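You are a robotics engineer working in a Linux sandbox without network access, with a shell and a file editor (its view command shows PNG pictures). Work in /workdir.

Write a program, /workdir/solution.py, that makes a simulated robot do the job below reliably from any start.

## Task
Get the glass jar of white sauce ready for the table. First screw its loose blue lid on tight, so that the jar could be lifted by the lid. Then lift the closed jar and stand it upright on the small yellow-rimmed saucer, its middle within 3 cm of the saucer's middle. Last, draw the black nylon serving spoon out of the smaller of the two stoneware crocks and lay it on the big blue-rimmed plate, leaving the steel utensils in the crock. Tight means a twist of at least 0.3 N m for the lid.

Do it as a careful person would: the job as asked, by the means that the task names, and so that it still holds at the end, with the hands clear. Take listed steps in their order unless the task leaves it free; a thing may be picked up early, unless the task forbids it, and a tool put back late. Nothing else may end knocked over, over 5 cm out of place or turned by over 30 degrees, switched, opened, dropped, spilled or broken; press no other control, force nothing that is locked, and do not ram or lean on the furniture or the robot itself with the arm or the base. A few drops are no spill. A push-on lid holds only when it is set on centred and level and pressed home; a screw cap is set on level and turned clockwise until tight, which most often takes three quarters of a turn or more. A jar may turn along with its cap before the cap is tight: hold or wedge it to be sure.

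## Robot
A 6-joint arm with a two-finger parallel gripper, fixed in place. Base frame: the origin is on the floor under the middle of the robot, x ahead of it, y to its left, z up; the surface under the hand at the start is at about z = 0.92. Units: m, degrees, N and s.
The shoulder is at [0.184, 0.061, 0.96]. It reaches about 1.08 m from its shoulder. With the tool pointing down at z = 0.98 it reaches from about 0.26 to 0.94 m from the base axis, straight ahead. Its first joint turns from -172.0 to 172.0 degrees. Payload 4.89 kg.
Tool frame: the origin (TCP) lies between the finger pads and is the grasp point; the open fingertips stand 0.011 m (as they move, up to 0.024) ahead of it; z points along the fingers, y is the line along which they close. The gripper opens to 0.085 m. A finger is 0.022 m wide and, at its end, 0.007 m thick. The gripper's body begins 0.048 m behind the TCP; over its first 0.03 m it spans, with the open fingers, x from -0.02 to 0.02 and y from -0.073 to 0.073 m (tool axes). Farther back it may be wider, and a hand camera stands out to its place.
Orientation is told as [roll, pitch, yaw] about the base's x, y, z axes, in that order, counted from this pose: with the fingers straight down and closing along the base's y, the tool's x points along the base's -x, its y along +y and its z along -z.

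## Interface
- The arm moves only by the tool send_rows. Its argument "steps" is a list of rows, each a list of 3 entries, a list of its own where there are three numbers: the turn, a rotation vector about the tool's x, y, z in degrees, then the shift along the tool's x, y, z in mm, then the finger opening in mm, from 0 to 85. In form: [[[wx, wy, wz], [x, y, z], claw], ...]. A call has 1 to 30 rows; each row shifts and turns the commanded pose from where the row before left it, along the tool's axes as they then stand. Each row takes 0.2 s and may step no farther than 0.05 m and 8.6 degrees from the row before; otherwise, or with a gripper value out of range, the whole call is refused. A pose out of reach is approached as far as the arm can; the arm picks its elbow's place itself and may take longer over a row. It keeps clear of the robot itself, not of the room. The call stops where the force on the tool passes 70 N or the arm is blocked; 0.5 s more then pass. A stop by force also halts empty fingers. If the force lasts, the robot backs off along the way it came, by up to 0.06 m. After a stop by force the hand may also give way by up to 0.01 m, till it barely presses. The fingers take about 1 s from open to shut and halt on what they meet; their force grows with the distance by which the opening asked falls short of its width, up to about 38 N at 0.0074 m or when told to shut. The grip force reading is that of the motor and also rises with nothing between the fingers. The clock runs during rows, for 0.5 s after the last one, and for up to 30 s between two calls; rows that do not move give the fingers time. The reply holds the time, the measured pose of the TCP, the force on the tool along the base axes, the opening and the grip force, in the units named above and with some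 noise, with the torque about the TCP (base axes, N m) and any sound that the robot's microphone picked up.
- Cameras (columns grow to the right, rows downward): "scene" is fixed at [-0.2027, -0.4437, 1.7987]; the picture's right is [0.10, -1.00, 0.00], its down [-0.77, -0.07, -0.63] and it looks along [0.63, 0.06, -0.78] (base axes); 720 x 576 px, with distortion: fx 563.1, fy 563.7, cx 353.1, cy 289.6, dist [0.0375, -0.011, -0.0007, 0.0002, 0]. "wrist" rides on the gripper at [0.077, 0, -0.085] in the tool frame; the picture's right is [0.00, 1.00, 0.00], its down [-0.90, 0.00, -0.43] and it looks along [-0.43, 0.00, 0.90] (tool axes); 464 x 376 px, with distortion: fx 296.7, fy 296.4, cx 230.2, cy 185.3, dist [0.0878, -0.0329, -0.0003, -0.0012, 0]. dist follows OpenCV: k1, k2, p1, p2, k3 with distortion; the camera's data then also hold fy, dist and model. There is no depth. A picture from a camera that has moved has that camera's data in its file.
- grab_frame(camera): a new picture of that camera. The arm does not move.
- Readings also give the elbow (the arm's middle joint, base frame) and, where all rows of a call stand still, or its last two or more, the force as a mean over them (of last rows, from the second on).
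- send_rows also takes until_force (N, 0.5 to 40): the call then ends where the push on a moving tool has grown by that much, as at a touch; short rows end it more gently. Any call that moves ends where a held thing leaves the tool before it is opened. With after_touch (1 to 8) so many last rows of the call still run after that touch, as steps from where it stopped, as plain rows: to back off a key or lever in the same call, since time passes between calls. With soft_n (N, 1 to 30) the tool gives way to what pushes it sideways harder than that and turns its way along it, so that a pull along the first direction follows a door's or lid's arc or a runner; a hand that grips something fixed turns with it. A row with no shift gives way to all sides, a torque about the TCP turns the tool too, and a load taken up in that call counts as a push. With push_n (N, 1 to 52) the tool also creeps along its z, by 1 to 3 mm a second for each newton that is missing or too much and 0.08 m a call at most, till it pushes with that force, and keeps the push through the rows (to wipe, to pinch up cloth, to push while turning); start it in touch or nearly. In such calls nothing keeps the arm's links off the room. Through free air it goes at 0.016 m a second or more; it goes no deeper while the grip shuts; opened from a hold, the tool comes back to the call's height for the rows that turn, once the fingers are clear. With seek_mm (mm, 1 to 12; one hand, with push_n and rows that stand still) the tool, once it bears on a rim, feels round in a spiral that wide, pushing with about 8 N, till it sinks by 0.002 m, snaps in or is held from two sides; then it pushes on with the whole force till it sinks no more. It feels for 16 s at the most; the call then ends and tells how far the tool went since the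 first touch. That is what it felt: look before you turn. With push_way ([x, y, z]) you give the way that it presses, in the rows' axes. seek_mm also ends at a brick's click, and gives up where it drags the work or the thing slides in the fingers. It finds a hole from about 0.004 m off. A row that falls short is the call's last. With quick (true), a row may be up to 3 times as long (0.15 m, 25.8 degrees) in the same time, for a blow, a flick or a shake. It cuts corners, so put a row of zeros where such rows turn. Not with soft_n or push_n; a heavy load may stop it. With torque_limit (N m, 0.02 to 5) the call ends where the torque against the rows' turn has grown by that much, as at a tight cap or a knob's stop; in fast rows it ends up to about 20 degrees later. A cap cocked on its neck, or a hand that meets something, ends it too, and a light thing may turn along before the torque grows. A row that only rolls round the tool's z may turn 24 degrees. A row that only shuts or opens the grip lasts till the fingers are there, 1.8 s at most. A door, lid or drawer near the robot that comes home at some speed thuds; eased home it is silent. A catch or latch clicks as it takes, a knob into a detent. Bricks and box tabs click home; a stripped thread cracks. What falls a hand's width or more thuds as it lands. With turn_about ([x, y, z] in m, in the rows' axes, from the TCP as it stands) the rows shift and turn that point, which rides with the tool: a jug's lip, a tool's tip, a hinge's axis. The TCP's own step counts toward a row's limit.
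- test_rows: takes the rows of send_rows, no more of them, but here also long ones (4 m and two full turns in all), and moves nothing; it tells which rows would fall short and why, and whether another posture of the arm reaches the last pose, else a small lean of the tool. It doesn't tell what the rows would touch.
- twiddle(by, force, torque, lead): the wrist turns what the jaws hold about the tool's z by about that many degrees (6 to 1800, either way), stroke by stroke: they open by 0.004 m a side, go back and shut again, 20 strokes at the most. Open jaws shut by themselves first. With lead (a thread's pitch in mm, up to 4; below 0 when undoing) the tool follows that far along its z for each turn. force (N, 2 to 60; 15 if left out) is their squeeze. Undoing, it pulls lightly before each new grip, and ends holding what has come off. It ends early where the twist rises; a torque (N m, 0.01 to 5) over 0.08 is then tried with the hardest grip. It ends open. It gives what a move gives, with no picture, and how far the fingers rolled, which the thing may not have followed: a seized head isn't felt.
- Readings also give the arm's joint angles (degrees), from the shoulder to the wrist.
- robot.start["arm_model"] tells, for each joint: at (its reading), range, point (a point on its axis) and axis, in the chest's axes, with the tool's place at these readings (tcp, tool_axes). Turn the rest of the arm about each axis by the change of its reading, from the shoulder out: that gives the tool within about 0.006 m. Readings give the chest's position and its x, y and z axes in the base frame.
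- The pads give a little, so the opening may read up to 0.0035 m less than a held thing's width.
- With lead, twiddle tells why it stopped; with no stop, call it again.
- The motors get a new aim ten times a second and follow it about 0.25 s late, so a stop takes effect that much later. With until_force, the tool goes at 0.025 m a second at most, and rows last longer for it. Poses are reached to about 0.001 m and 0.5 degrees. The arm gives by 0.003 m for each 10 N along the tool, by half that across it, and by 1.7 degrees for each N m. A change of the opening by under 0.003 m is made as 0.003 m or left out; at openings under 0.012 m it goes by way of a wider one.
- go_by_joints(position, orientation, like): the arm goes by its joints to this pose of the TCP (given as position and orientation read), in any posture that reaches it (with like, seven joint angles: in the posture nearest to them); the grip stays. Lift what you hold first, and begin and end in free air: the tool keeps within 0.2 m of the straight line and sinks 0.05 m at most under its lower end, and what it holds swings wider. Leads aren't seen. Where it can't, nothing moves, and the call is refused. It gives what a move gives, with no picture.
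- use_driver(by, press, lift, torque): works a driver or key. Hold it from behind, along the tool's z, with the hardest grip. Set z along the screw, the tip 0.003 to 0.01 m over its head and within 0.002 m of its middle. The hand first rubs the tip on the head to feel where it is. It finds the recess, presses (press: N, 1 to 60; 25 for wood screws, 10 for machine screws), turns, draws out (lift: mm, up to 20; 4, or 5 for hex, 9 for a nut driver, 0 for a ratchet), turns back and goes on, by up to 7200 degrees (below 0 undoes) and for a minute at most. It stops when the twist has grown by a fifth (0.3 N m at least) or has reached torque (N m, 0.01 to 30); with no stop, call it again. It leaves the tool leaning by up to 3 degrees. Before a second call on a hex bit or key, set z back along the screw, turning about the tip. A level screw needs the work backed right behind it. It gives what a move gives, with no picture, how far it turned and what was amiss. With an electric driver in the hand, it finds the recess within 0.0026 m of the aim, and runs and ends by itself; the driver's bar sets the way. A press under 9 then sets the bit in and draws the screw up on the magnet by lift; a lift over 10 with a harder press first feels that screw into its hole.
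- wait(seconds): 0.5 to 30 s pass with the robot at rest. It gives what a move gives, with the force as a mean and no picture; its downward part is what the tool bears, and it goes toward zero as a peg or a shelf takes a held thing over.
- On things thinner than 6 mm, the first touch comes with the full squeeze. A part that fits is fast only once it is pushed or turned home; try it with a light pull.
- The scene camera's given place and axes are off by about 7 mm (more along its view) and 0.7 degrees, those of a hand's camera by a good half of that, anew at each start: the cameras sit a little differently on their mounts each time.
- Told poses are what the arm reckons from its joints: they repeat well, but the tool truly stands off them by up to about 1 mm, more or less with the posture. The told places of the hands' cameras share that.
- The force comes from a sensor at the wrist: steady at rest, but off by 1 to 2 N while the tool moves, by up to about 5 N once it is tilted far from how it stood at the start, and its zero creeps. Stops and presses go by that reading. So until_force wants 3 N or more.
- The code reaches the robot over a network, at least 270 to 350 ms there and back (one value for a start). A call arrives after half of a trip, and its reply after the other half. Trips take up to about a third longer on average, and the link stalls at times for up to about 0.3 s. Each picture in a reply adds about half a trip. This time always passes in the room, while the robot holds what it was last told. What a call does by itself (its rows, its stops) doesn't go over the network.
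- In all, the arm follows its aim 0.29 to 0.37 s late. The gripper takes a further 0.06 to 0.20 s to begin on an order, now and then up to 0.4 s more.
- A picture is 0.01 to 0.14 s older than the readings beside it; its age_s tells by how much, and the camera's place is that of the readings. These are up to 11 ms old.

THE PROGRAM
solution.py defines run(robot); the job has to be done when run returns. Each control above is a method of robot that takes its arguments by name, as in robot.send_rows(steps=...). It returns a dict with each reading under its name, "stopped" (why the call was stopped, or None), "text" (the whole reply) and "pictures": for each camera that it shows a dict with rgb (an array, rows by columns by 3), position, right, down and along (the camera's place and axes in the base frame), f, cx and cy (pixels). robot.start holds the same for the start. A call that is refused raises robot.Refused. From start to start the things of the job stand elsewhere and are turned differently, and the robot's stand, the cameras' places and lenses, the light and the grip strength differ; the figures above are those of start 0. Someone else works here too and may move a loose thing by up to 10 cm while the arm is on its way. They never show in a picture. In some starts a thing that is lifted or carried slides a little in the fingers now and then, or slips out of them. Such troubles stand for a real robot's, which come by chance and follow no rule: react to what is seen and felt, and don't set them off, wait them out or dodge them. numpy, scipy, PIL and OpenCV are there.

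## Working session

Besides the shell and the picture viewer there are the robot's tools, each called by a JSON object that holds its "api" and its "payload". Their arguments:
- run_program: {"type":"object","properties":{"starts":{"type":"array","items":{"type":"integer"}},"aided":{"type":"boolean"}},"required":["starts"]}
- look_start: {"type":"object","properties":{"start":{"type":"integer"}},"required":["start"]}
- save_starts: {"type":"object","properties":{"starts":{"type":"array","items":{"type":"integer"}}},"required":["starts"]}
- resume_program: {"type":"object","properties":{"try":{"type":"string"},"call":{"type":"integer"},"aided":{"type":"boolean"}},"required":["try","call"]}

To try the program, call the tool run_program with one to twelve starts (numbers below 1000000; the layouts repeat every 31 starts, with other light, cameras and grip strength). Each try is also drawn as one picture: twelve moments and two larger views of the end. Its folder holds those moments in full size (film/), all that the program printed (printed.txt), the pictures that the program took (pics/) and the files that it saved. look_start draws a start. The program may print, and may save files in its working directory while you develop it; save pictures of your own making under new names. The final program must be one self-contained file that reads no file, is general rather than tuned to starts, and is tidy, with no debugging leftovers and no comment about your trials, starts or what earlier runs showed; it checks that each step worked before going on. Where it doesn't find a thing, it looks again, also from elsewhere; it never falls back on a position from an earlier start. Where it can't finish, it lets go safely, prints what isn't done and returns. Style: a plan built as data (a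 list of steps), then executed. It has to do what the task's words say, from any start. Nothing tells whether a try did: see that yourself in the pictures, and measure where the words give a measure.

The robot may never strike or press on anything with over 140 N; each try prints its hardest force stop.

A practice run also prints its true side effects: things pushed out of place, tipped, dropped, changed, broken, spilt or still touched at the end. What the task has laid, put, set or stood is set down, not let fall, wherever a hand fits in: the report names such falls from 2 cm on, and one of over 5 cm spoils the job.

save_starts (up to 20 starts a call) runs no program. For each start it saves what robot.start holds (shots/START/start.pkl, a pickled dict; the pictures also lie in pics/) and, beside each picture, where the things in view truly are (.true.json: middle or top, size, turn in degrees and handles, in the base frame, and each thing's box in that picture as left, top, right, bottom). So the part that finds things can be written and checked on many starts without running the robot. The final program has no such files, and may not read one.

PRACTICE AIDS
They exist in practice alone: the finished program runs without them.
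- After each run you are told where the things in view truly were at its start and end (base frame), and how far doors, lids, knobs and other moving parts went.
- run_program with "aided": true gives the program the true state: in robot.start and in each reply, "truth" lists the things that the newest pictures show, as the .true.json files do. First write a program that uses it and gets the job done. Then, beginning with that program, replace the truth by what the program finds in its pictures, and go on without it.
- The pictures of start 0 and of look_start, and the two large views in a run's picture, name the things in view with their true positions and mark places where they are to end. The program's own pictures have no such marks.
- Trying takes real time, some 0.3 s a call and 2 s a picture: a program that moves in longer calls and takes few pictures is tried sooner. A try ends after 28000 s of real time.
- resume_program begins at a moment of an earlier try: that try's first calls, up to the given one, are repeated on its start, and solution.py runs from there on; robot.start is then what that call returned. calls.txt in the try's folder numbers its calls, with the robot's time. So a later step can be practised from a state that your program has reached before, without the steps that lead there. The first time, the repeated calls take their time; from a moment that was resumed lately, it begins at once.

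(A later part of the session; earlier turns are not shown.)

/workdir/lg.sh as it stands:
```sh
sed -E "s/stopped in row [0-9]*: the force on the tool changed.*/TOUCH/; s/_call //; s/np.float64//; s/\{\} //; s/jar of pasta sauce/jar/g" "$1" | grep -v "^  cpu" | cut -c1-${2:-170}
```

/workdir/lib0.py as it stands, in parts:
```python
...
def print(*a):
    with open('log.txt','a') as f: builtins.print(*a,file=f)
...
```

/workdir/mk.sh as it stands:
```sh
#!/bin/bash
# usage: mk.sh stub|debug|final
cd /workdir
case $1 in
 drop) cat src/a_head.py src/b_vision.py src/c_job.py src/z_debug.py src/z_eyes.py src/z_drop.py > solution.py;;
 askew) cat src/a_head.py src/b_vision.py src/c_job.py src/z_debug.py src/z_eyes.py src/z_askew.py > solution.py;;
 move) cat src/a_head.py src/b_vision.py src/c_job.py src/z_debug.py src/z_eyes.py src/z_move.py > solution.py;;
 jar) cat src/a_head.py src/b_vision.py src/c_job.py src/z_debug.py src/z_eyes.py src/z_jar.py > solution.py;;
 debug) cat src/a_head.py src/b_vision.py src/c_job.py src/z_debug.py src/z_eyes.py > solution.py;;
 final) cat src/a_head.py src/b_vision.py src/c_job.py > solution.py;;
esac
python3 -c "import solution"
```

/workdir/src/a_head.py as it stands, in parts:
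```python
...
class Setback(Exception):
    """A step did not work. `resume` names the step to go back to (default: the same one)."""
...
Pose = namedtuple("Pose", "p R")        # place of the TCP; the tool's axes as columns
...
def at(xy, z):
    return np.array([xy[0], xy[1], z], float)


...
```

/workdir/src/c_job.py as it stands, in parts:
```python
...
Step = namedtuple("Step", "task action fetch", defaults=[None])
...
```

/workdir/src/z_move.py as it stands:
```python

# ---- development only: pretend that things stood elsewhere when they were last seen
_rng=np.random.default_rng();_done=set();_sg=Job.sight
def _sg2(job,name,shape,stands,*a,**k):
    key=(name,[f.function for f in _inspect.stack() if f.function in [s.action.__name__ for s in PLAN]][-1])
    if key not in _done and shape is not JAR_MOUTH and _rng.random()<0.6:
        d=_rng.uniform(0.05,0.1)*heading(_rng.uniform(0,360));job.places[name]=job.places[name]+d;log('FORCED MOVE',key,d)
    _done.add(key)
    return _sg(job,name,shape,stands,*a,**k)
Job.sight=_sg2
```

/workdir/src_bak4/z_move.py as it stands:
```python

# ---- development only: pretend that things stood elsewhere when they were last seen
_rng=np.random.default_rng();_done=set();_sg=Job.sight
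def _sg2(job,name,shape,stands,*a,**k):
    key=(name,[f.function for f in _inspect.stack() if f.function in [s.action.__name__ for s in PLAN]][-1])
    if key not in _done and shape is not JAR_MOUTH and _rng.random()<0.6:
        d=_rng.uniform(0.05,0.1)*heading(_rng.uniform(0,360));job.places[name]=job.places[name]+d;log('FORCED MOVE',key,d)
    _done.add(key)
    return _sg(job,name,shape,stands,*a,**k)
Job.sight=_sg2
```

View /workdir/runs/039_start27/film.png

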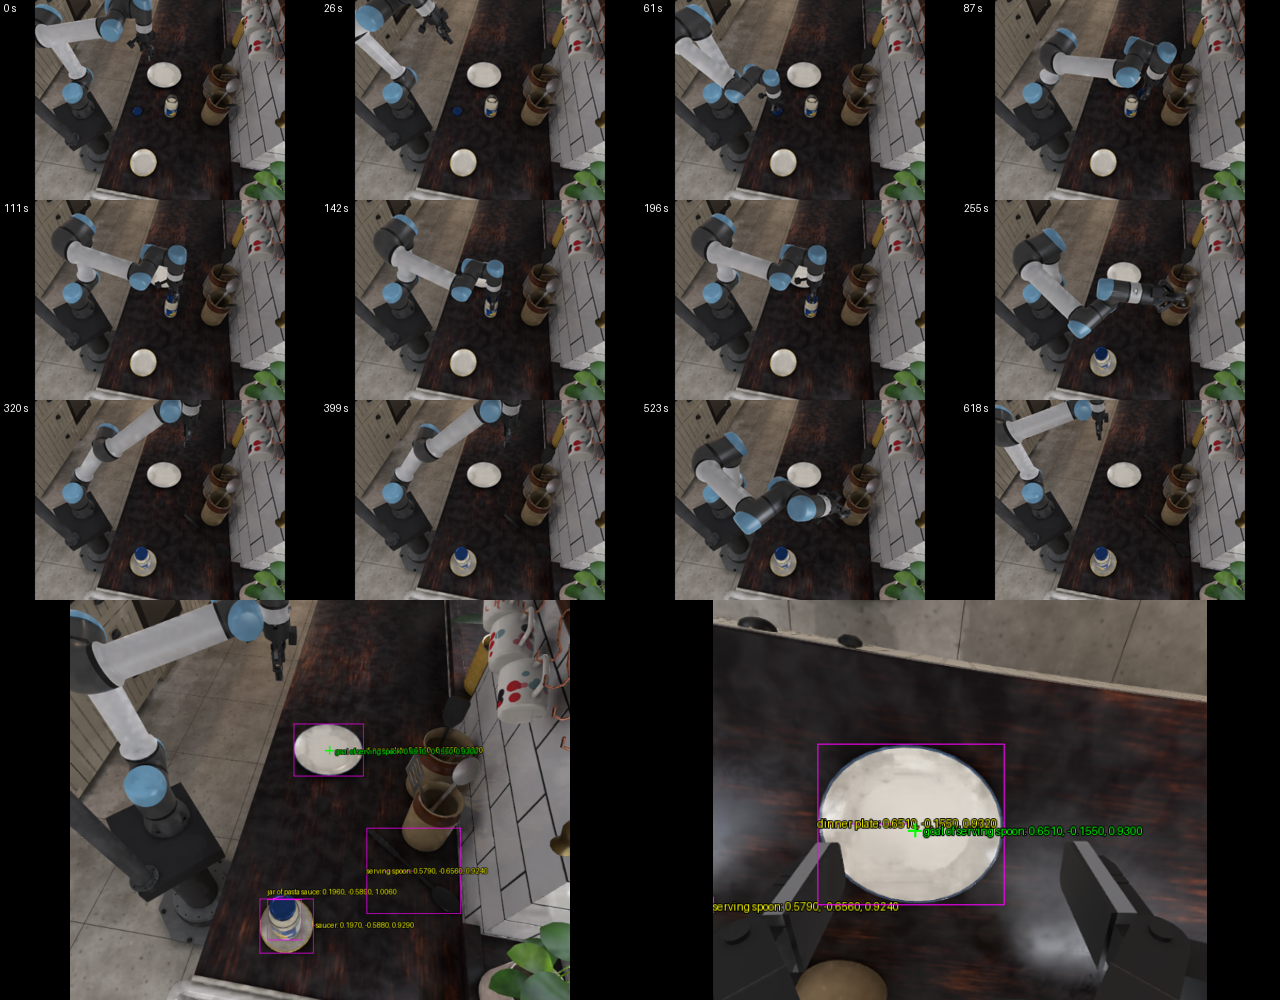

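View /workdir/runs/039_start30/film.png

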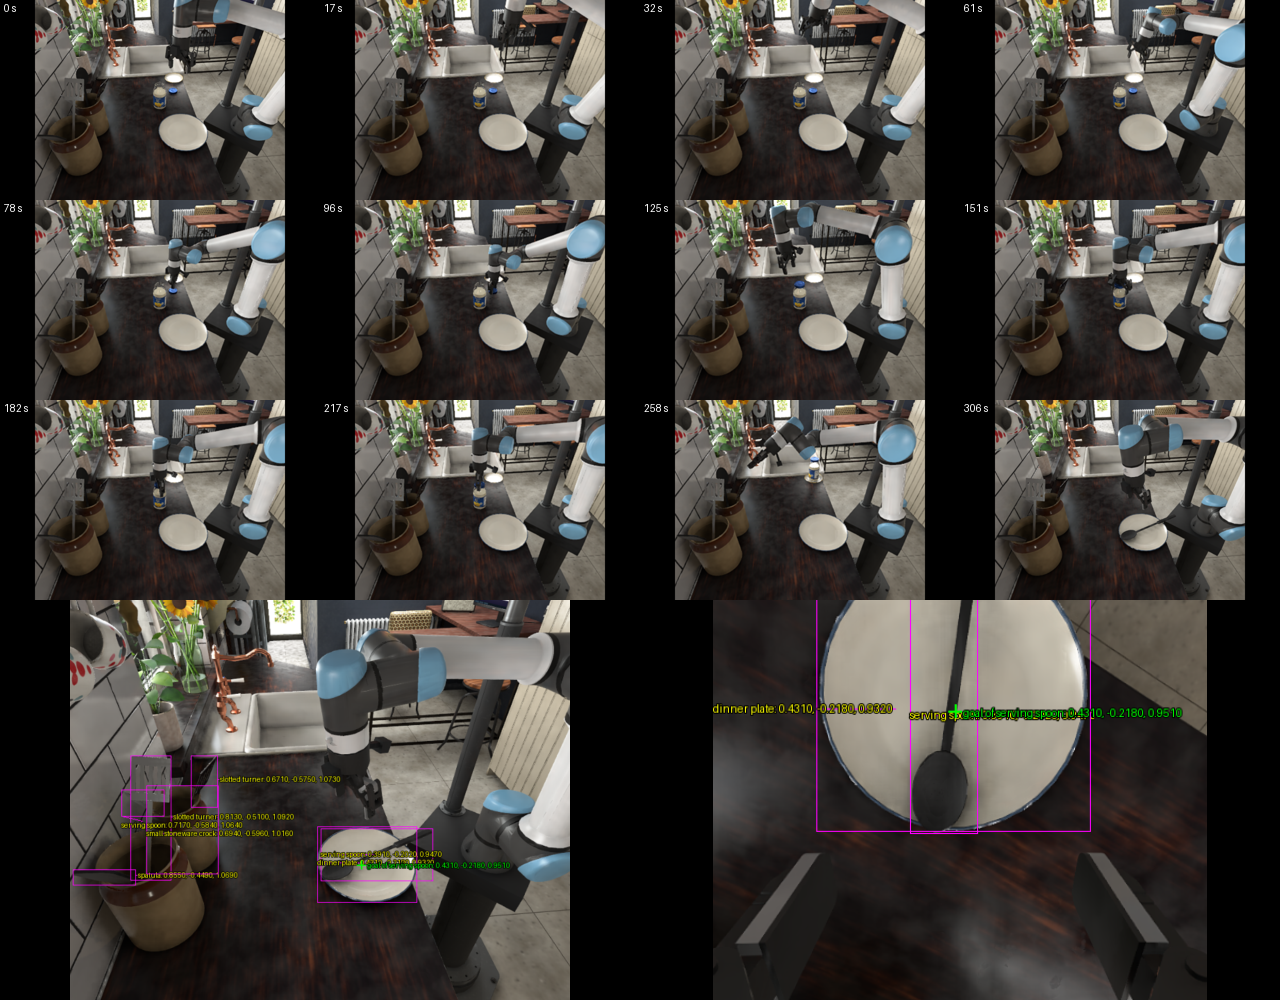

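```bash
cd /workdir && cmp solution.py runs/039_start30/solution.py && echo same; ls runs/039_start27/pics | tr '\n' ' '; echo; grep -v test_rows runs/039_start27/calls.txt | sed -n '105,200p' | tr '\n' ';'
```

```text
same
000_scene.json 000_scene.png 000_wrist.json 000_wrist.png 004_wrist.json 004_wrist.png 008_wrist.json 008_wrist.png 022_wrist.json 022_wrist.png 030_wrist.json 030_wrist.png 034_wrist.json 034_wrist.png 038_wrist.json 038_wrist.png 042_wrist.json 042_wrist.png 047_wrist.json 047_wrist.png 051_wrist.json 051_wrist.png 055_wrist.json 055_wrist.png 067_wrist.json 067_wrist.png 077_wrist.json 077_wrist.png 080_wrist.json 080_wrist.png 083_wrist.json 083_wrist.png 087_wrist.json 087_wrist.png 090_wrist.json 090_wrist.png 096_wrist.json 096_wrist.png 100_wrist.json 100_wrist.png 126_wrist.json 126_wrist.png 129_wrist.json 129_wrist.png 146_wrist.json 146_wrist.png 149_wrist.json 149_wrist.png 152_wrist.json 152_wrist.png 162_wrist.json 162_wrist.png 168_wrist.json 168_wrist.png 172_wrist.json 172_wrist.png 175_wrist.json 175_wrist.png 178_wrist.json 178_wrist.png 184_wrist.json 184_wrist.png 201_wrist.json 201_wrist.png 204_wrist.json 204_wrist.png 208_wrist.json 208_wrist.png 211_wrist.json 211_wrist.png 214_wrist.json 214_wrist.png 218_wrist.json 218_wrist.png 221_wrist.json 221_wrist.png 226_wrist.json 226_wrist.png 230_wrist.json 230_wrist.png 233_wrist.json 233_wrist.png 237_wrist.json 237_wrist.png 240_wrist.json 240_wrist.png 247_wrist.json 247_wrist.png 251_wrist.json 251_wrist.png 254_wrist.json 254_wrist.png 257_wrist.json 257_wrist.png 260_wrist.json 260_wrist.png 264_wrist.json 264_wrist.png 267_wrist.json 267_wrist.png 270_wrist.json 270_wrist.png 274_wrist.json 274_wrist.png 277_wrist.json 277_wrist.png 280_wrist.json 280_wrist.png 284_wrist.json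 284_wrist.png 291_wrist.json 291_wrist.png 294_wrist.json 294_wrist.png 298_wrist.json 298_wrist.png 301_wrist.json 301_wrist.png 304_wrist.json 304_wrist.png 307_wrist.json 307_wrist.png 311_wrist.json 311_wrist.png 314_wrist.json 314_wrist.png 317_wrist.json 317_wrist.png 320_wrist.json 320_wrist.png 324_wrist.json 324_wrist.png 327_wrist.json 327_wrist.png 332_wrist.json 332_wrist.png 335_wrist.json 335_wrist.png 338_wrist.json 338_wrist.png 347_wrist.json 347_wrist.png 350_wrist.json 350_wrist.png 353_wrist.json 353_wrist.png 357_wrist.json 357_wrist.png 360_wrist.json 360_wrist.png 363_wrist.json 363_wrist.png 366_wrist.json 366_wrist.png 369_wrist.json 369_wrist.png 374_wrist.json 374_wrist.png 377_wrist.json 377_wrist.png 380_wrist.json 380_wrist.png 383_wrist.json 383_wrist.png 
144 227.5 s grab_frame;146 230.4 s send_rows;147 230.8 s grab_frame;149 233.7 s send_rows;150 234.0 s grab_frame;151 237.1 s send_rows;153 240.3 s send_rows;154 242.1 s send_rows;155 242.4 s grab_frame;156 244.3 s send_rows;157 247.5 s send_rows;158 249.6 s send_rows;159 255.4 s send_rows;160 258.0 s send_rows;162 261.5 s send_rows;163 262.7 s send_rows;164 264.5 s send_rows;165 266.7 s send_rows;166 267.9 s send_rows;167 269.9 s send_rows;169 273.9 s send_rows;170 274.2 s grab_frame;172 277.5 s send_rows;173 277.8 s grab_frame;175 285.4 s send_rows;176 285.7 s grab_frame;178 290.6 s send_rows;179 290.9 s grab_frame;181 295.2 s send_rows;182 295.5 s grab_frame;184 301.0 s send_rows;185 301.4 s grab_frame;187 308.4 s send_rows;188 308.7 s grab_frame;192 314.8 s send_rows;193 315.1 s grab_frame;195 325.1 s send_rows;196 325.4 s grab_frame;198 332.7 s send_rows;199 333.1 s grab_frame;201 338.3 s send_rows;202 338.6 s grab_frame;204 342.6 s send_rows;205 342.9 s grab_frame;206 346.6 s send_rows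;207 350.2 s send_rows;208 351.4 s send_rows;209 352.6 s send_rows;211 355.4 s send_rows;212 355.7 s grab_frame;214 359.2 s send_rows;215 359.5 s grab_frame;217 363.4 s send_rows;218 363.7 s grab_frame;220 368.9 s send_rows;221 369.2 s grab_frame;223 373.6 s send_rows;224 373.9 s grab_frame;226 379.5 s send_rows;227 379.8 s grab_frame;229 386.9 s send_rows;230 387.2 s grab_frame;232 392.8 s send_rows;233 393.1 s grab_frame;235 403.2 s send_rows;236 403.5 s grab_frame;238 410.8 s send_rows;239 411.1 s grab_frame;241 416.4 s send_rows;242 416.7 s grab_frame;244 421.0 s send_rows;245 421.3 s grab_frame;246 425.2 s send_rows;247 428.6 s send_rows;248 429.8 s send_rows;249 431.1 s send_rows;251 433.6 s send_rows;252 433.9 s grab_frame;254 437.4 s send_rows;255 437.8 s grab_frame;257 444.6 s send_rows;258 444.9 s grab_frame;260 451.0 s send_rows;261 451.3 s grab_frame;263 455.6 s send_rows;264 456.0 s grab_frame;266 461.9 s send_rows;267 462.2 s grab_frame;269 469.5 s send_rows;270 469.8 s grab_frame;272 475.4 s send_rows;273 475.7 s grab_frame;275 486.0 s send_rows;276 486.3 s grab_frame;278 493.4 s send_rows;279 493.7 s grab_frame;
```

```bash
cd /workdir && cp solution.py final_v1.py && ls runs/039_start30/pics | tail -24 | tr '\n' ' '; python3 - <<'EOF'
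from PIL import Image
import glob
ps=sorted(glob.glob('runs/039_start30/pics/*_wrist.png'))[-8:-4]
ims=[Image.open(p) for p in ps]
f=Image.open(sorted(glob.glob('runs/039_start30/film/*.png'))[10]);print(f.size,ps)
W=Image.new('RGB',(464*2+f.size[0],max(376*2,f.size[1])))
for k,i in enumerate(ims): W.paste(i,(464*(k%2),376*(k//2)))
W.paste(f,(928,0));W.save('/tmp/m.png')
EOF
./mk.sh debug
```

```text
174_wrist.json 174_wrist.png 200_wrist.json 200_wrist.png 203_wrist.json 203_wrist.png 206_wrist.json 206_wrist.png 215_wrist.json 215_wrist.png 222_wrist.json 222_wrist.png 226_wrist.json 226_wrist.png 229_wrist.json 229_wrist.png 232_wrist.json 232_wrist.png 238_wrist.json 238_wrist.png 247_wrist.json 247_wrist.png 259_wrist.json 259_wrist.png (640, 400) ['runs/039_start30/pics/215_wrist.png', 'runs/039_start30/pics/222_wrist.png', 'runs/039_start30/pics/226_wrist.png', 'runs/039_start30/pics/229_wrist.png']
```

View /tmp/m.png

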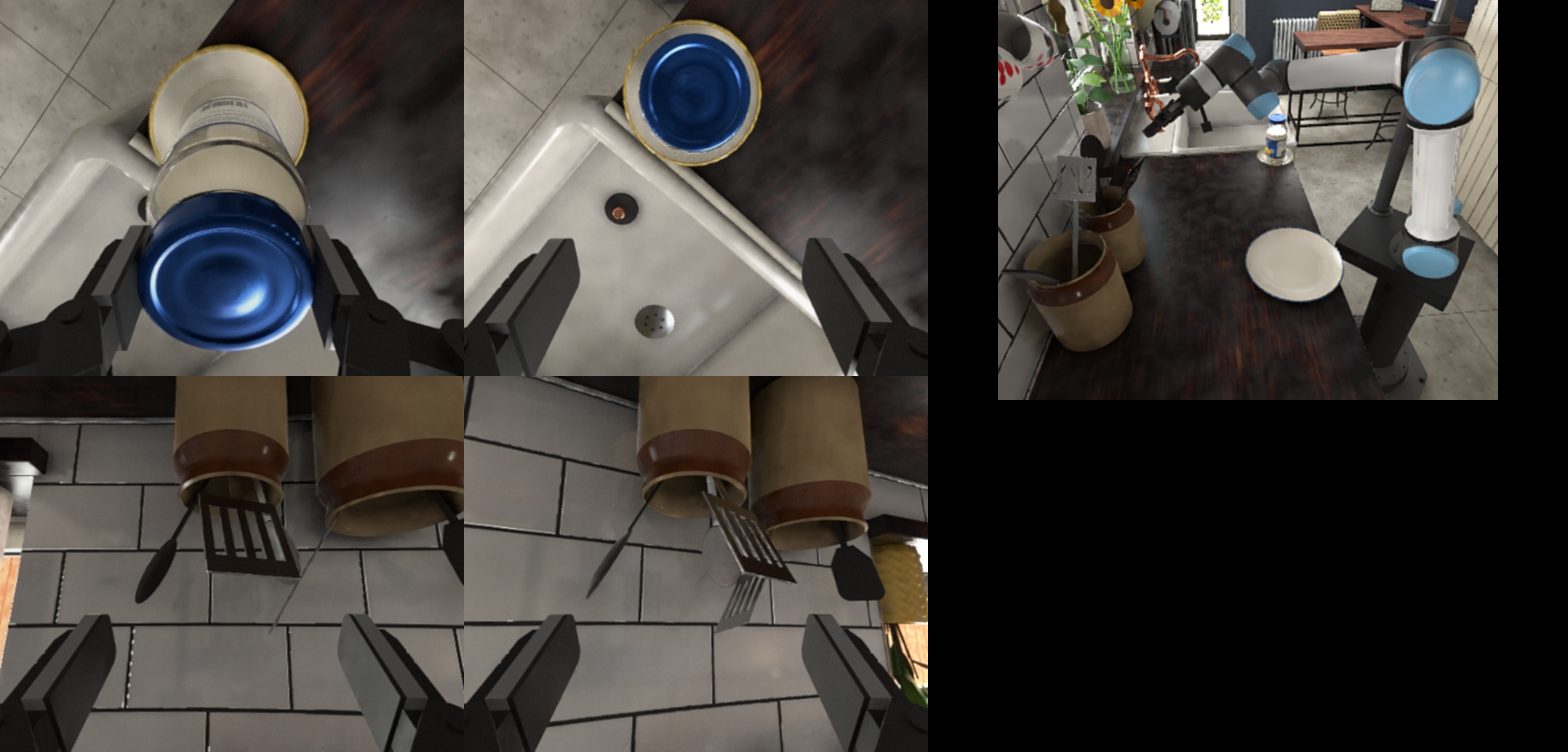

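{"api": "run_program", "payload": {"starts": [27], "aided": true}}

```text
start 27: the program ran to its end; ended at 321 s after 192 calls; force stops 0; side effects: none; picture: runs/040_start27/film.png
truly, at the start (base frame, m): jar of pasta sauce middle [0.502, -0.426, 0.999], turned -13.0 degrees; saucer middle [0.197, -0.588, 0.929], turned 175.0 degrees; serving spoon middle [0.685, -0.626, 1.077], turned -130.0 degrees; dinner plate middle [0.651, -0.155, 0.932], turned 135.0 degrees; lid middle [0.333, -0.303, 0.927], turned 135.0 degrees; slotted turner middle [0.671, -0.576, 1.073], turned 117.0 degrees
truly, at the end (base frame, m): jar of pasta sauce middle [0.195, -0.588, 1.006], turned -59.0 degrees; saucer middle [0.197, -0.588, 0.929], turned 175.0 degrees; serving spoon middle [0.622, -0.14, 0.948], turned -20.0 degrees; dinner plate middle [0.651, -0.155, 0.932], turned 135.0 degrees; spatula middle [0.855, -0.449, 1.069], turned 29.0 degrees; slotted turner middle [0.814, -0.512, 1.092], turned -149.0 degrees; big stoneware crock middle [0.84, -0.479, 1.023], turned 135.0 degrees; slotted turner middle [0.67, -0.576, 1.073], turned 116.0 degrees; serving spoon middle [0.718, -0.584, 1.064], turned -1.0 degrees; coral pattern mug middle [0.935, -0.411, 1.473], turned -134.0 degrees; small stoneware crock middle [0.694, -0.595, 1.016], turned 135.0 degrees
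truly, parts that move: blind cord pull turns from -1 (shut) to 40 (open) degrees: 0 at the start, 0 to 0 on the way, 0 at the end
lift the jar: the held thing slipped out of the fingers
Done: the closed jar stands on the saucer and the black spoon lies on the plate.
```

```bash
cd /workdir && ./lg.sh runs/040_start27/log.txt 150 | grep -n "mount\|crocks\|find_thing\|STEP" | head -40; ./lg.sh runs/040_start27/log.txt 170 | sed -n '/STEP take hold/,$p'; cat src/z_drop.py; sed -n '158,170p' runs/039_start27/calls.txt
```

```text
1:STEP find the things
33:      crocks [0.69 0.63] {'crock': [0.691, -0.595], 'big crock': [0.837, -0.481]}
34:      find_thing PLATE 0.88 [ 0.6471 -0.1575] err [-3.9 -2.5]
35:      find_thing SAUCER 0.83 [ 0.1948 -0.5878] err [-2.2  0.2]
36:      find_thing JAR 0.94 [ 0.4993 -0.4248] err [-2.7  1.2]
37:      find_thing LID 0.85 [ 0.331  -0.3052] err [-2.  -2.2]
38:STEP calibrate the hand's camera
57:      mount [ 1.7  5.1 -4.8] [0.5  0.24 0.1 ] err [-0.3  0.3]
58:      crocks [0.69 0.64] {'crock': [0.694, -0.592], 'big crock': [0.839, -0.477]}
59:STEP have the lid lie top up
70:STEP pick up the lid
80:STEP set the lid on the jar
110:STEP screw the lid tight
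155:STEP lift the jar
176:STEP lift the jar
194:STEP stand the jar on the saucer
204:STEP check the jar on the saucer
212:STEP take hold of the black spoon
237:STEP draw the spoon out of the crock
240:STEP have the spoon in the hand
241:STEP lay the spoon on the plate
257:STEP check the spoon on the plate
STEP take hold of the black spoon
    15 t 258.1 p [0.5524, -0.4438, 1.2679] F [-2.8, 1.8, 0.2] Tz 0.07 w 0.0852 0.1 j7 -6.0
    approach option 0 of 2 cpu 0.0
  look ['look_into_crock', 'grip_spoon', 'g']
    7 t 261.3 p [0.5026, -0.5177, 1.2679] F [-0.7, 1.9, 0.2] Tz -0.14 w 0.0852 0.0 j7 -38.7
    approach option 0 of 2 cpu 0.0
     moved copper hook [0.717, -0.625, 1.567] [0.671, -0.671, 1.567] 135.0 0
  look ['look_into_crock', 'grip_spoon', 'g']
    7 t 264.6 p [0.4884, -0.6052, 1.2671] F [0.9, 1.7, 0.5] Tz -0.16 w 0.0852 0.1 j7 -80.2
    approach option 0 of 2 cpu 0.0
     moved copper hook [0.671, -0.671, 1.567] [0.622, -0.721, 1.567] 135.0 0
  look ['look_into_crock', 'grip_spoon', 'g']
      spoon 0.89 [ 0.646 -0.669  1.187] [-0.29 -0.34  0.89] [-0.76  0.65 -0.  ]
      spoon 0.80 [ 0.648 -0.672  1.188] [-0.25 -0.38  0.89] [-0.73  0.68  0.09]
      spoon 0.42 [ 0.634 -0.642  1.192] [-0.29 -0.36  0.89] [-0.13  0.93  0.34]
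    1 t 267.9 p [0.4885, -0.6051, 1.267] F [0.4, 1.6, 0.5] Tz -0.15 w 0.0405 0.1 j7 -80.1
    10 t 271.2 p [0.5205, -0.5901, 1.2301] F [-1.5, 1.7, 0.6] Tz -0.11 w 0.0405 0.0 j7 -1.6
    approach option 0 of 2 cpu 0.0
    5 t 273.3 p [0.5836, -0.6167, 1.1896] F [-1.1, 2.0, 0.3] Tz -0.17 w 0.0405 0.0 j7 3.0
     moved copper hook [0.622, -0.721, 1.567] [0.671, -0.671, 1.567] 135.0 0
  look ['grip_spoon', 'g', 'run']
      spoon 0.84 [ 0.647 -0.67   1.186] [-0.29 -0.34  0.89] [-0.76  0.65  0.01]
    3 t 275.5 p [0.6158, -0.6314, 1.1681] F [-1.6, 1.8, 0.1] Tz -0.1 w 0.0405 0.2 j7 4.6
    {'until_force': 5} 10 t 278.5 p [0.6549, -0.6474, 1.1425] F [-1.3, 1.9, 0.2] Tz -0.14 w 0.0405 0.1 j7 6.6
    1 t 280.5 p [0.6553, -0.6469, 1.1429] F [0.4, 3.4, 2.3] Tz -0.09 w 0.0041 39.1 j7 6.8
STEP draw the spoon out of the crock
    24 t 286.3 p [0.5126, -0.6571, 1.3402] F [-1.8, 3.0, -0.6] Tz -0.2 w 0.0041 38.7 j7 16.8
    8 t 288.9 p [0.4192, -0.5393, 1.3408] F [-2.0, 2.6, -0.3] Tz -0.15 w 0.0044 39.6 j7 13.6
STEP have the spoon in the hand
STEP lay the spoon on the plate
    30 t 296.3 p [0.6807, -0.209, 1.1523] F [-1.7, -0.2, -0.5] Tz -0.01 w 0.0044 39.0 j7 7.3
    6 t 298.6 p [0.6942, -0.1664, 1.0801] F [-1.5, -0.2, 0.0] Tz 0.0 w 0.0044 38.7 j7 11.8
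    approach option 1 of 36 cpu 0.1
     moved serving spoon [0.685, -0.626, 1.077] [0.622, -0.147, 1.072] -18.0 114
     moved slotted turner [0.671, -0.576, 1.073] [0.814, -0.512, 1.092] -149.0 59
  look ['sight', 'lay_spoon_on_plate', 'g']
      locate PLATE 0.60 [ 0.6512 -0.1515] err [0.2 3.5]
    5 t 301.2 p [0.6941, -0.1666, 1.0399] F [-1.7, 0.1, -0.1] Tz 0.03 w 0.0044 38.9 j7 11.8
    {'until_force': 3} 30 t 306.9 p [0.6941, -0.1653, 0.9728] F [-1.7, -0.2, -0.5] Tz -0.01 w 0.0044 38.9 j7 11.9 TOUCH
    1 t 308.3 p [0.6941, -0.1654, 0.9729] F [-1.7, -0.1, 0.4] Tz 0.0 w 0.0139 0.0 j7 11.9
    1 t 309.8 p [0.6941, -0.1654, 0.9729] F [-1.7, 0.1, 0.5] Tz 0.01 w 0.0219 0.2 j7 11.9
    1 t 311.2 p [0.6941, -0.1654, 0.9729] F [-1.8, -0.2, 0.3] Tz -0.01 w 0.032 0.1 j7 11.9
    10 t 314.2 p [0.7304, -0.1533, 1.0198] F [-2.1, 0.0, -0.1] Tz 0.02 w 0.032 0.0 j7 13.3
    4 t 316.0 p [0.7308, -0.1545, 1.0756] F [-2.4, 0.1, 0.0] Tz 0.03 w 0.032 0.0 j7 13.2
    1 t 318.0 p [0.7306, -0.1545, 1.0754] F [-2.2, -0.2, 0.0] Tz 0.0 w 0.0848 0.1 j7 13.3
STEP check the spoon on the plate
    7 t 320.8 p [0.7038, -0.1836, 1.1635] F [-0.2, -0.6, 0.3] Tz -0.01 w 0.0848 0.1 j7 3.3
    approach option 0 of 54 cpu 0.1
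     moved serving spoon [0.622, -0.147, 1.072] [0.622, -0.14, 0.948] -20.0 180
  look ['sight', 'sight_from_above', 'look_on_plate']
      locate PLATE 0.72 [ 0.6513 -0.1524] err [0.3 2.6]
      onplate True [ 0.621 -0.14 ] -19 err 1 0 [0.622, -0.14, 0.948]

# ---- development only: do just the spoon, and open the fingers somewhere on the way
_rng=np.random.default_rng()
_drop=[True]
_send=Arm.send
def _send2(self,poses,**o):
    st=[f.function for f in _inspect.stack()]
    if _drop[0] and self.opening==SHUT and len(poses)>5 and not o and (('draw_spoon' in st and _rng.random()<0.5) or 'lay_spoon_on_plate' in st):
        _drop[0]=False;k=_rng.integers(min(8,len(poses)-1),min(len(poses),28));rows=self._rows(poses[:min(k+3,30)])
        for r in rows[k-2:]: r[2]=30
        self.reading=self.robot.send_rows(steps=rows);self.aim=self.pose;log('FORCED DROP',st[2:4],k,len(poses))
        self.robot.wait(seconds=1.0);raise Setback('forced drop')
    return _send(self,poses,**o)
Arm.send=_send2
PLAN=[PLAN[0],PLAN[1]]+PLAN[-5:]
158 249.6 s send_rows
159 255.4 s send_rows
160 258.0 s send_rows
161 258.4 s test_rows
162 261.5 s send_rows
163 262.7 s send_rows
164 264.5 s send_rows
165 266.7 s send_rows
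166 267.9 s send_rows
167 269.9 s send_rows
168 270.3 s test_rows
169 273.9 s send_rows
170 274.2 s grab_frame
```

```bash
cd /workdir && cat > src/z_res.py <<'EOF'

# ---- development only: take up the job after the spoon has fallen
def _state(job):
    job.places={'crock':at((0.694,-0.592),0),'big crock':at((0.839,-0.477),0),'plate':at((0.6471,-0.1575),0),'saucer':at((0.197,-0.588),0),'jar':at((0.196,-0.589),0),'lid':at((0.5,-0.42),0)}
    job.camera.mount=np.r_[np.array([1.7,5.1,-4.8])/1000,np.radians([0.5,0.24,0.1])]
    job.spoon=Pose(np.zeros(3),np.eye(3))
    raise Setback('resumed',resume=pick_up_fallen_spoon)
PLAN=[Step('state',_state)]+PLAN[-5:]
TRIES=2
EOF
sed -i 's#^ debug)# res) cat src/a_head.py src/b_vision.py src/c_job.py src/z_debug.py src/z_eyes.py src/z_res.py > solution.py;;\n debug)#' mk.sh && ./mk.sh res
```

```text
(no output)
```

{"api": "resume_program", "payload": {"try": "039_start27", "call": 167, "aided": true}}

```text
start 27: the program ran to its end; ended at 445 s after 86 calls; force stops 0; side effects: nylon spoon was dropped, not set down; serving spoon was let fall 13 cm into its place; picture: runs/041_start27/film.png
truly, at the start (base frame, m): jar of pasta sauce middle [0.502, -0.426, 0.999], turned -13.0 degrees; saucer middle [0.197, -0.588, 0.929], turned 175.0 degrees; serving spoon middle [0.685, -0.626, 1.077], turned -130.0 degrees; dinner plate middle [0.651, -0.155, 0.932], turned 135.0 degrees; lid middle [0.333, -0.303, 0.927], turned 135.0 degrees; slotted turner middle [0.671, -0.576, 1.073], turned 117.0 degrees
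truly, at the end (base frame, m): jar of pasta sauce middle [0.196, -0.589, 1.006], turned -59.0 degrees; saucer middle [0.197, -0.588, 0.929], turned 175.0 degrees; serving spoon middle [0.579, -0.656, 0.924], turned -84.0 degrees; dinner plate middle [0.651, -0.155, 0.932], turned 135.0 degrees; slotted turner middle [0.671, -0.575, 1.074], turned 114.0 degrees; spatula middle [0.855, -0.449, 1.069], turned 29.0 degrees
truly, parts that move: blind cord pull turns from -1 (shut) to 40 (open) degrees: 0 at the start, 0 to 0 on the way, 0 at the end
state: resumed
have the spoon in the hand: there is no clear way for the arm
have the spoon in the hand: there is no clear way for the arm
Not done: have the spoon in the hand; lay the spoon on the plate; check the spoon on the plate.
```

```bash
cd /workdir && ./lg.sh runs/041_start27/log.txt 150 | grep -v "^    [0-9{]" | grep -v "moved\|approach" | head -60
```

```text
RESUMED ['stopped', 'text', 'time', 'position', 'orientation', 'force', 'mean force', 'ft_torque', 'gripper_width', 'grasp_force', 'joint angles', 'el
STEP have the spoon in the hand
  look ['sight', 'sight_from_above', 'look_on_plate']
      locate PLATE 0.76 [ 0.6511 -0.1524] err [0.1 2.6]
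      onplate False [0.579, -0.656, 0.924]
  look ['look_on_counter', 'search_counter', 'pick_up_fallen_spoon']
      lying 0.12 [ 0.88  -0.405] 176 err 392 -100 [0.579, -0.656, 0.924]
  look ['look_on_counter', 'search_counter', 'pick_up_fallen_spoon']
      lying 0.15 [ 0.928 -0.499] -138 err 382 -54 [0.579, -0.656, 0.924]
  look ['look_on_counter', 'search_counter', 'pick_up_fallen_spoon']
      lying 0.12 [ 0.617 -0.272] -8 err 385 76 [0.579, -0.656, 0.924]
  look ['look_on_counter', 'search_counter', 'pick_up_fallen_spoon']
      lying 0.13 [ 0.785 -0.54 ] 114 err 236 -162 [0.579, -0.656, 0.924]
  look ['look_on_counter', 'search_counter', 'pick_up_fallen_spoon']
      lying 0.17 [ 0.579 -0.658] -84 err 2 -0 [0.579, -0.656, 0.924]
  look ['look_on_counter', 'search_counter', 'pick_up_fallen_spoon']
      lying 0.17 [ 0.579 -0.656] -84 err 0 -0 [0.579, -0.656, 0.924]
  look ['look_on_counter', 'search_counter', 'pick_up_fallen_spoon']
      lying 0.19 [ 0.972 -0.455] -138 err 442 -54 [0.579, -0.656, 0.924]
  look ['look_on_counter', 'search_counter', 'pick_up_fallen_spoon']
      lying 0.12 [ 0.578 -0.656] -84 err 1 -0 [0.579, -0.656, 0.924]
  look ['look_on_counter', 'search_counter', 'pick_up_fallen_spoon']
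      lying 0.15 [ 0.578 -0.658] -84 err 2 -0 [0.579, -0.656, 0.924]
  look ['look_on_counter', 'search_counter', 'pick_up_fallen_spoon']
      lying 0.12 [ 0.606 -0.045] -146 err 612 -62 [0.579, -0.656, 0.924]
  look ['look_on_counter', 'search_counter', 'pick_up_fallen_spoon']
      lying 0.11 [ 0.74  -0.257] 52 err 431 136 [0.579, -0.656, 0.924]
SETBACK NoWay('there is no clear way for the arm')
STEP have the spoon in the hand
  look ['sight', 'sight_from_above', 'look_on_plate']
      locate PLATE 0.76 [ 0.6514 -0.1526] err [0.4 2.4]
      onplate False [0.579, -0.656, 0.924]
  look ['look_on_counter', 'search_counter', 'pick_up_fallen_spoon']
      lying 0.11 [ 0.65  -0.647] 114 err 71 -162 [0.579, -0.656, 0.924]
  look ['look_on_counter', 'search_counter', 'pick_up_fallen_spoon']
      lying 0.18 [ 0.578 -0.657] -84 err 2 -0 [0.579, -0.656, 0.924]
  look ['look_on_counter', 'search_counter', 'pick_up_fallen_spoon']
      lying 0.13 [ 0.595 -0.269] 140 err 388 -136 [0.579, -0.656, 0.924]
  look ['look_on_counter', 'search_counter', 'pick_up_fallen_spoon']
      lying 0.12 [ 0.429 -0.345] 44 err 345 128 [0.579, -0.656, 0.924]
  look ['look_on_counter', 'search_counter', 'pick_up_fallen_spoon']
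      lying 0.16 [ 0.579 -0.656] -84 err 0 -0 [0.579, -0.656, 0.924]
  look ['look_on_counter', 'search_counter', 'pick_up_fallen_spoon']
      lying 0.16 [ 0.579 -0.658] -84 err 2 -0 [0.579, -0.656, 0.924]
  look ['look_on_counter', 'search_counter', 'pick_up_fallen_spoon']
      lying 0.18 [ 0.974 -0.453] -138 err 444 -54 [0.579, -0.656, 0.924]
  look ['look_on_counter', 'search_counter', 'pick_up_fallen_spoon']
      lying 0.13 [ 0.578 -0.656] -84 err 1 -0 [0.579, -0.656, 0.924]
  look ['look_on_counter', 'search_counter', 'pick_up_fallen_spoon']
      lying 0.15 [ 0.578 -0.656] -84 err 1 -0 [0.579, -0.656, 0.924]
  look ['look_on_counter', 'search_counter', 'pick_up_fallen_spoon']
      lying 0.12 [ 0.561 -0.227] -46 err 430 38 [0.579, -0.656, 0.924]
  look ['look_on_counter', 'search_counter', 'pick_up_fallen_spoon']
      lying 0.12 [ 0.807 -0.373] 148 err 363 -128 [0.579, -0.656, 0.924]
SETBACK NoWay('there is no clear way for the arm')
```

```bash
cd /workdir && for f in $(grep -l "lying" runs/*/log.txt); do echo "== $f"; grep "lying\|SETBACK" $f | sed -E 's/ +/ /g; s/\[[0-9., -]*\]$//; s/lying //' | cut -c1-70 | tr '\n' '|' | cut -c1-900; echo; done
```

```text
== runs/025_start43/log.txt
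SETBACK Setback('forced drop')|SETBACK Setback('the spoon is no longer in the crock')| look ['look_for_lying_spoon', 'pick_up_fallen_spoon', 'g']| 0.12 [ 0.604 -0.37 ] 0.926 44 err 333 88 | look ['look_for_lying_spoon', 'pick_up_fallen_spoon', 'g']| 0.13 [ 0.656 -0.221] 0.926 114 err 491 158 | look ['look_for_lying_spoon', 'pick_up_fallen_spoon', 'g']| 0.13 [ 0.641 -0.218] 0.948 -74 err 489 -30 | look ['look_for_lying_spoon', 'pick_up_fallen_spoon', 'g']| 0.14 [ 0.65 -0.315] 0.948 48 err 401 92 | look ['look_for_lying_spoon', 'pick_up_fallen_spoon', 'g']| 0.21 [ 0.503 -0.691] 0.926 -44 err 4 -0 | look ['look_for_lying_spoon', 'pick_up_fallen_spoon', 'g']| 0.26 [ 0.485 -0.684] 0.948 -44 err 16 -0 |SETBACK Setback('there is no clear way for the arm')|SETBACK Setback('there is no clear way for the arm')|SETBACK Setback('there is no clear way for the arm')|SETBACK Setback('there is no clear 

== runs/025_start44/log.txt
SETBACK Setback('forced drop')|SETBACK Setback('the spoon is no longer in the crock')| look ['look_for_lying_spoon', 'pick_up_fallen_spoon', 'g']| 0.14 [ 0.625 -0.377] 0.948 166 err 278 16 | look ['look_for_lying_spoon', 'pick_up_fallen_spoon', 'g']| 0.15 [ 0.774 -0.403] 0.948 178 err 352 28 | look ['look_for_lying_spoon', 'pick_up_fallen_spoon', 'g']| 0.14 [ 0.63 -0.042] 0.948 -136 err 598 74 | look ['look_for_lying_spoon', 'pick_up_fallen_spoon', 'g']| 0.12 [ 0.618 -0.055] 0.926 -132 err 582 78 | look ['look_for_lying_spoon', 'pick_up_fallen_spoon', 'g']| 0.14 [ 0.809 -0.399] 0.926 178 err 382 28 | look ['look_for_lying_spoon', 'pick_up_fallen_spoon', 'g']| 0.15 [ 0.764 -0.405] 0.948 180 err 343 30 | look ['look_for_lying_spoon', 'pick_up_fallen_spoon', 'g']| 0.35 [ 0.5 -0.624] 0.926 150 err 3 0 | look ['look_for_lying_spoon', 'pick_up_fallen_spoon', 'g']|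 0.31 [ 0.501 -0.625] 0.926 15

== runs/025_start46/log.txt
SETBACK Setback('forced drop')|SETBACK Setback('the held thing slipped out of the fingers')| look ['look_for_lying_spoon', 'pick_up_fallen_spoon', 'g']| 0.18 [ 0.546 -0.211] 0.926 -136 err 6 1 | look ['look_for_lying_spoon', 'pick_up_fallen_spoon', 'g']| 0.31 [ 0.542 -0.217] 0.926 -136 err 12 1 | look ['look_for_lying_spoon', 'check_spoon', 'g']| 0.30 [ 0.5 -0.196] 0.948 -24 err 4 0 |

== runs/025_start47/log.txt
SETBACK Setback('forced drop')| look ['look_for_lying_spoon', 'check_spoon', 'g']| 0.20 [ 0.561 -0.129] 0.926 -58 err 6 -1 |SETBACK Setback('the spoon does not lie on the plate')| look ['look_for_lying_spoon', 'pick_up_fallen_spoon', 'g']| 0.12 [ 0.561 -0.124] 0.926 -58 err 6 -1 | look ['look_for_lying_spoon', 'pick_up_fallen_spoon', 'g']| 0.20 [ 0.562 -0.133] 0.926 -58 err 9 -1 | look ['look_for_lying_spoon', 'check_spoon', 'g']| 0.34 [ 0.558 -0.211] 0.948 -2 err 4 0 |

== runs/025_start48/log.txt
SETBACK Setback('forced drop')| look ['look_for_lying_spoon', 'pick_up_fallen_spoon', 'g']| 0.23 [ 0.551 -0.34 ] 0.948 -46 err 22 0 | look ['look_for_lying_spoon', 'pick_up_fallen_spoon', 'g']| 0.25 [ 0.565 -0.353] 0.926 -46 err 3 0 | look ['look_for_lying_spoon', 'check_spoon', 'g']| 0.30 [ 0.568 -0.145] 0.926 -16 err 12 0 |

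== runs/026_start43/log.txt
SETBACK Setback('forced drop')| look ['look_for_lying_spoon', 'seek_fallen_spoon', 'pick_up_fallen_sp| 0.28 [ 0.502 -0.456] 0.926 -40 err 3 -0 | look ['look_for_lying_spoon', 'seek_fallen_spoon', 'pick_up_fallen_sp| 0.31 [ 0.5 -0.455] 0.926 -40 err 1 -0 |SETBACK Setback('the held thing slipped out of the fingers')| look ['look_for_lying_spoon', 'seek_fallen_spoon', 'pick_up_fallen_sp| 0.16 [ 0.526 -0.418] 0.926 -36 err 2 -1 | look ['look_for_lying_spoon', 'seek_fallen_spoon', 'pick_up_fallen_sp| 0.12 [ 0.526 -0.417] 0.926 -36 err 3 -1 | look ['look_for_lying_spoon', 'seek_fallen_spoon', 'pick_up_fallen_sp| 0.22 [ 0.525 -0.418] 0.926 -34 err 3 1 | look ['look_for_lying_spoon', 'seek_fallen_spoon', 'pick_up_fallen_sp| 0.17 [ 0.525 -0.417] 0.926 -36 err 4 -1 | look ['look_for_lying_spoon', 'seek_fallen_spoon', 'pick_up_fallen_sp| 0.22 [ 0.525 -0.418] 0.926 -36 err 3 -1 | look ['look_for_lyi

== runs/026_start45/log.txt
SETBACK Setback('forced drop')|SETBACK Setback('the spoon is no longer in the crock')| look ['look_for_lying_spoon', 'seek_fallen_spoon', 'pick_up_fallen_sp| 0.13 [ 0.575 -0.4 ] 0.926 36 err 268 -164 | look ['look_for_lying_spoon', 'seek_fallen_spoon', 'pick_up_fallen_sp| 0.13 [ 0.623 -0.369] 0.926 -148 err 303 12 | look ['look_for_lying_spoon', 'seek_fallen_spoon', 'pick_up_fallen_sp| 0.12 [ 0.733 -0.615] 0.926 136 err 168 -64 | look ['look_for_lying_spoon', 'seek_fallen_spoon', 'pick_up_fallen_sp| 0.12 [ 0.865 -0.438] 0.926 172 err 372 -28 | look ['look_for_lying_spoon', 'seek_fallen_spoon', 'pick_up_fallen_sp| 0.12 [ 0.406 -0.706] 0.926 -62 err 171 98 | look ['look_for_lying_spoon', 'seek_fallen_spoon', 'pick_up_fallen_sp| 0.12 [ 0.481 -0.617] 0.926 -50 err 106 110 | look ['look_for_lying_spoon', 'seek_fallen_spoon', 'pick_up_fallen_sp|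 0.12 [ 0.594 -0.646] 0.926 86 err 30 -114 | look

== runs/026_start49/log.txt
SETBACK Setback('forced drop')|SETBACK Setback('the spoon is no longer in the crock')| look ['look_for_lying_spoon', 'seek_fallen_spoon', 'pick_up_fallen_sp| 0.15 [ 0.544 -0.312] 0.926 50 err 382 48 | look ['look_for_lying_spoon', 'seek_fallen_spoon', 'pick_up_fallen_sp| 0.13 [ 0.542 -0.315] 0.926 50 err 380 48 | look ['look_for_lying_spoon', 'seek_fallen_spoon', 'pick_up_fallen_sp| 0.13 [ 0.574 -0.283] 0.926 66 err 412 64 | look ['look_for_lying_spoon', 'seek_fallen_spoon', 'pick_up_fallen_sp| 0.12 [ 0.562 -0.288] 0.926 60 err 406 58 | look ['look_for_lying_spoon', 'seek_fallen_spoon', 'pick_up_fallen_sp| 0.14 [ 0.542 -0.316] 0.926 50 err 379 48 | look ['look_for_lying_spoon', 'seek_fallen_spoon', 'pick_up_fallen_sp| 0.12 [ 0.546 -0.312] 0.926 50 err 383 48 | look ['look_for_lying_spoon', 'seek_fallen_spoon', 'pick_up_fallen_sp| 0.12 [0.666 0.005] 0.926 52 err 706 50 | look ['look_for_l

== runs/026_start50/log.txt
SETBACK Setback('forced drop')| look ['look_for_lying_spoon', 'check_spoon', 'g']| 0.22 [ 0.414 -0.176] 0.946 -24 err 8 0 |

== runs/026_start62/log.txt
SETBACK Setback('forced drop')| look ['look_for_lying_spoon', 'check_spoon', 'g']| 0.19 [ 0.456 -0.201] 0.946 -50 err 5 1 |

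== runs/026_start63/log.txt
SETBACK Setback('forced drop')|SETBACK Setback('the held thing slipped out of the fingers')| look ['look_for_lying_spoon', 'seek_fallen_spoon', 'pick_up_fallen_sp| 0.12 [ 0.669 -0.326] 0.926 4 err 149 -139 | look ['look_for_lying_spoon', 'seek_fallen_spoon', 'pick_up_fallen_sp| 0.33 [ 0.764 -0.214] 0.946 144 err 4 1 | look ['look_for_lying_spoon', 'check_spoon', 'g']| 0.40 [ 0.634 -0.205] 0.946 2 err 2 0 |

== runs/027_start31/log.txt
 look ['look_for_lying_spoon', 'check_spoon', 'g']| 0.12 [ 0.42 -0.21] 0.946 -22 err 2 -2 |

== runs/027_start32/log.txt
 look ['look_for_lying_spoon', 'check_spoon', 'g']| 0.35 [ 0.637 -0.207] 0.946 -4 err 1 -1 |

== runs/027_start35/log.txt
 look ['look_for_lying_spoon', 'check_spoon', 'g']| 0.34 [ 0.492 -0.374] 0.946 -58 err 1 -1 |

== runs/027_start40/log.txt
 look ['look_for_lying_spoon', 'check_spoon', 'g']| 0.29 [ 0.582 -0.17 ] 0.946 -22 err 2 -0 |

== runs/027_start64/log.txt
SETBACK Setback("the lid sits on the jar's rim")| look ['look_for_lying_spoon', 'check_spoon', 'g']| 0.28 [ 0.481 -0.227] 0.946 -22 err 4 -0 |

== runs/027_start65/log.txt
 look ['look_for_lying_spoon', 'check_spoon', 'g']| 0.27 [ 0.492 -0.182] 0.946 -28 err 1 1 |

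== runs/027_start66/log.txt
SETBACK Setback('the held thing slipped out of the fingers')|SETBACK Setback('the held thing slipped out of the fingers')| look ['look_for_lying_spoon', 'check_spoon', 'g']| 0.35 [ 0.493 -0.369] 0.946 -56 err 1 0 |

== runs/027_start67/log.txt
 look ['look_for_lying_spoon', 'check_spoon', 'g']| 0.29 [ 0.569 -0.241] 0.946 -30 err 2 -1 |

== runs/027_start68/log.txt
 look ['look_for_lying_spoon', 'check_spoon', 'g']| 0.14 [ 0.66 -0.209] 0.926 -138 err 171 -126 |SETBACK Setback('the spoon does not lie on the plate')| look ['look_for_lying_spoon', 'seek_fallen_spoon', 'pick_up_fallen_sp| 0.16 [ 0.511 -0.132] 0.946 -12 err 4 -0 | look ['look_for_lying_spoon', 'seek_fallen_spoon', 'pick_up_fallen_sp| 0.15 [ 0.66 -0.207] 0.926 -138 err 170 -126 | look ['look_for_lying_spoon', 'seek_fallen_spoon', 'pick_up_fallen_sp| 0.14 [ 0.658 -0.211] 0.926 -138 err 170 -126 | look ['look_for_lying_spoon', 'seek_fallen_spoon', 'pick_up_fallen_sp| 0.13 [ 0.658 -0.202] 0.926 -134 err 167 -122 | look ['look_for_lying_spoon', 'seek_fallen_spoon', 'pick_up_fallen_sp| 0.14 [ 0.519 -0.288] 0.926 42 err 159 54 | look ['look_for_lying_spoon', 'seek_fallen_spoon', 'pick_up_fallen_sp| 0.14 [ 0.513 -0.133] 0.946 -12 err 6 -0 | look ['look_for_lying_spoon', 'seek_fallen_spoon', 'pi

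== runs/027_start69/log.txt
SETBACK Setback('the held thing slipped out of the fingers')|SETBACK Setback('the held thing slipped out of the fingers')|SETBACK Setback('the lid is not where it was')|SETBACK Setback('the held thing slipped out of the fingers')| look ['look_for_lying_spoon', 'check_spoon', 'g']| 0.32 [ 0.609 -0.08 ] 0.946 -12 err 4 1 |

== runs/027_start70/log.txt
 look ['look_for_lying_spoon', 'check_spoon', 'g']| 0.29 [ 0.545 -0.142] 0.946 -22 err 1 -1 |

== runs/027_start71/log.txt
 look ['look_for_lying_spoon', 'check_spoon', 'g']| 0.33 [ 0.576 -0.182] 0.946 -26 err 1 -0 |

== runs/041_start27/log.txt
 0.12 [ 0.88 -0.405] 176 err 392 -100 | 0.15 [ 0.928 -0.499] -138 err 382 -54 | 0.12 [ 0.617 -0.272] -8 err 385 76 | 0.13 [ 0.785 -0.54 ] 114 err 236 -162 | 0.17 [ 0.579 -0.658] -84 err 2 -0 | 0.17 [ 0.579 -0.656] -84 err 0 -0 | 0.19 [ 0.972 -0.455] -138 err 442 -54 | 0.12 [ 0.578 -0.656] -84 err 1 -0 | 0.15 [ 0.578 -0.658] -84 err 2 -0 | 0.12 [ 0.606 -0.045] -146 err 612 -62 | 0.11 [ 0.74 -0.257] 52 err 431 136 |SETBACK NoWay('there is no clear way for the arm')| 0.11 [ 0.65 -0.647] 114 err 71 -162 | 0.18 [ 0.578 -0.657] -84 err 2 -0 | 0.13 [ 0.595 -0.269] 140 err 388 -136 | 0.12 [ 0.429 -0.345] 44 err 345 128 | 0.16 [ 0.579 -0.656] -84 err 0 -0 | 0.16 [ 0.579 -0.658] -84 err 2 -0 | 0.18 [ 0.974 -0.453] -138 err 444 -54 | 0.13 [ 0.578 -0.656] -84 err 1 -0 | 0.15 [ 0.578 -0.656] -84 err 1 -0 | 0.12 [ 0.561 -0.227] -46 err 430 38 | 0.12 [ 0.807 -0.373] 148 err 363 -128 |SETBACK NoWay('the
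```

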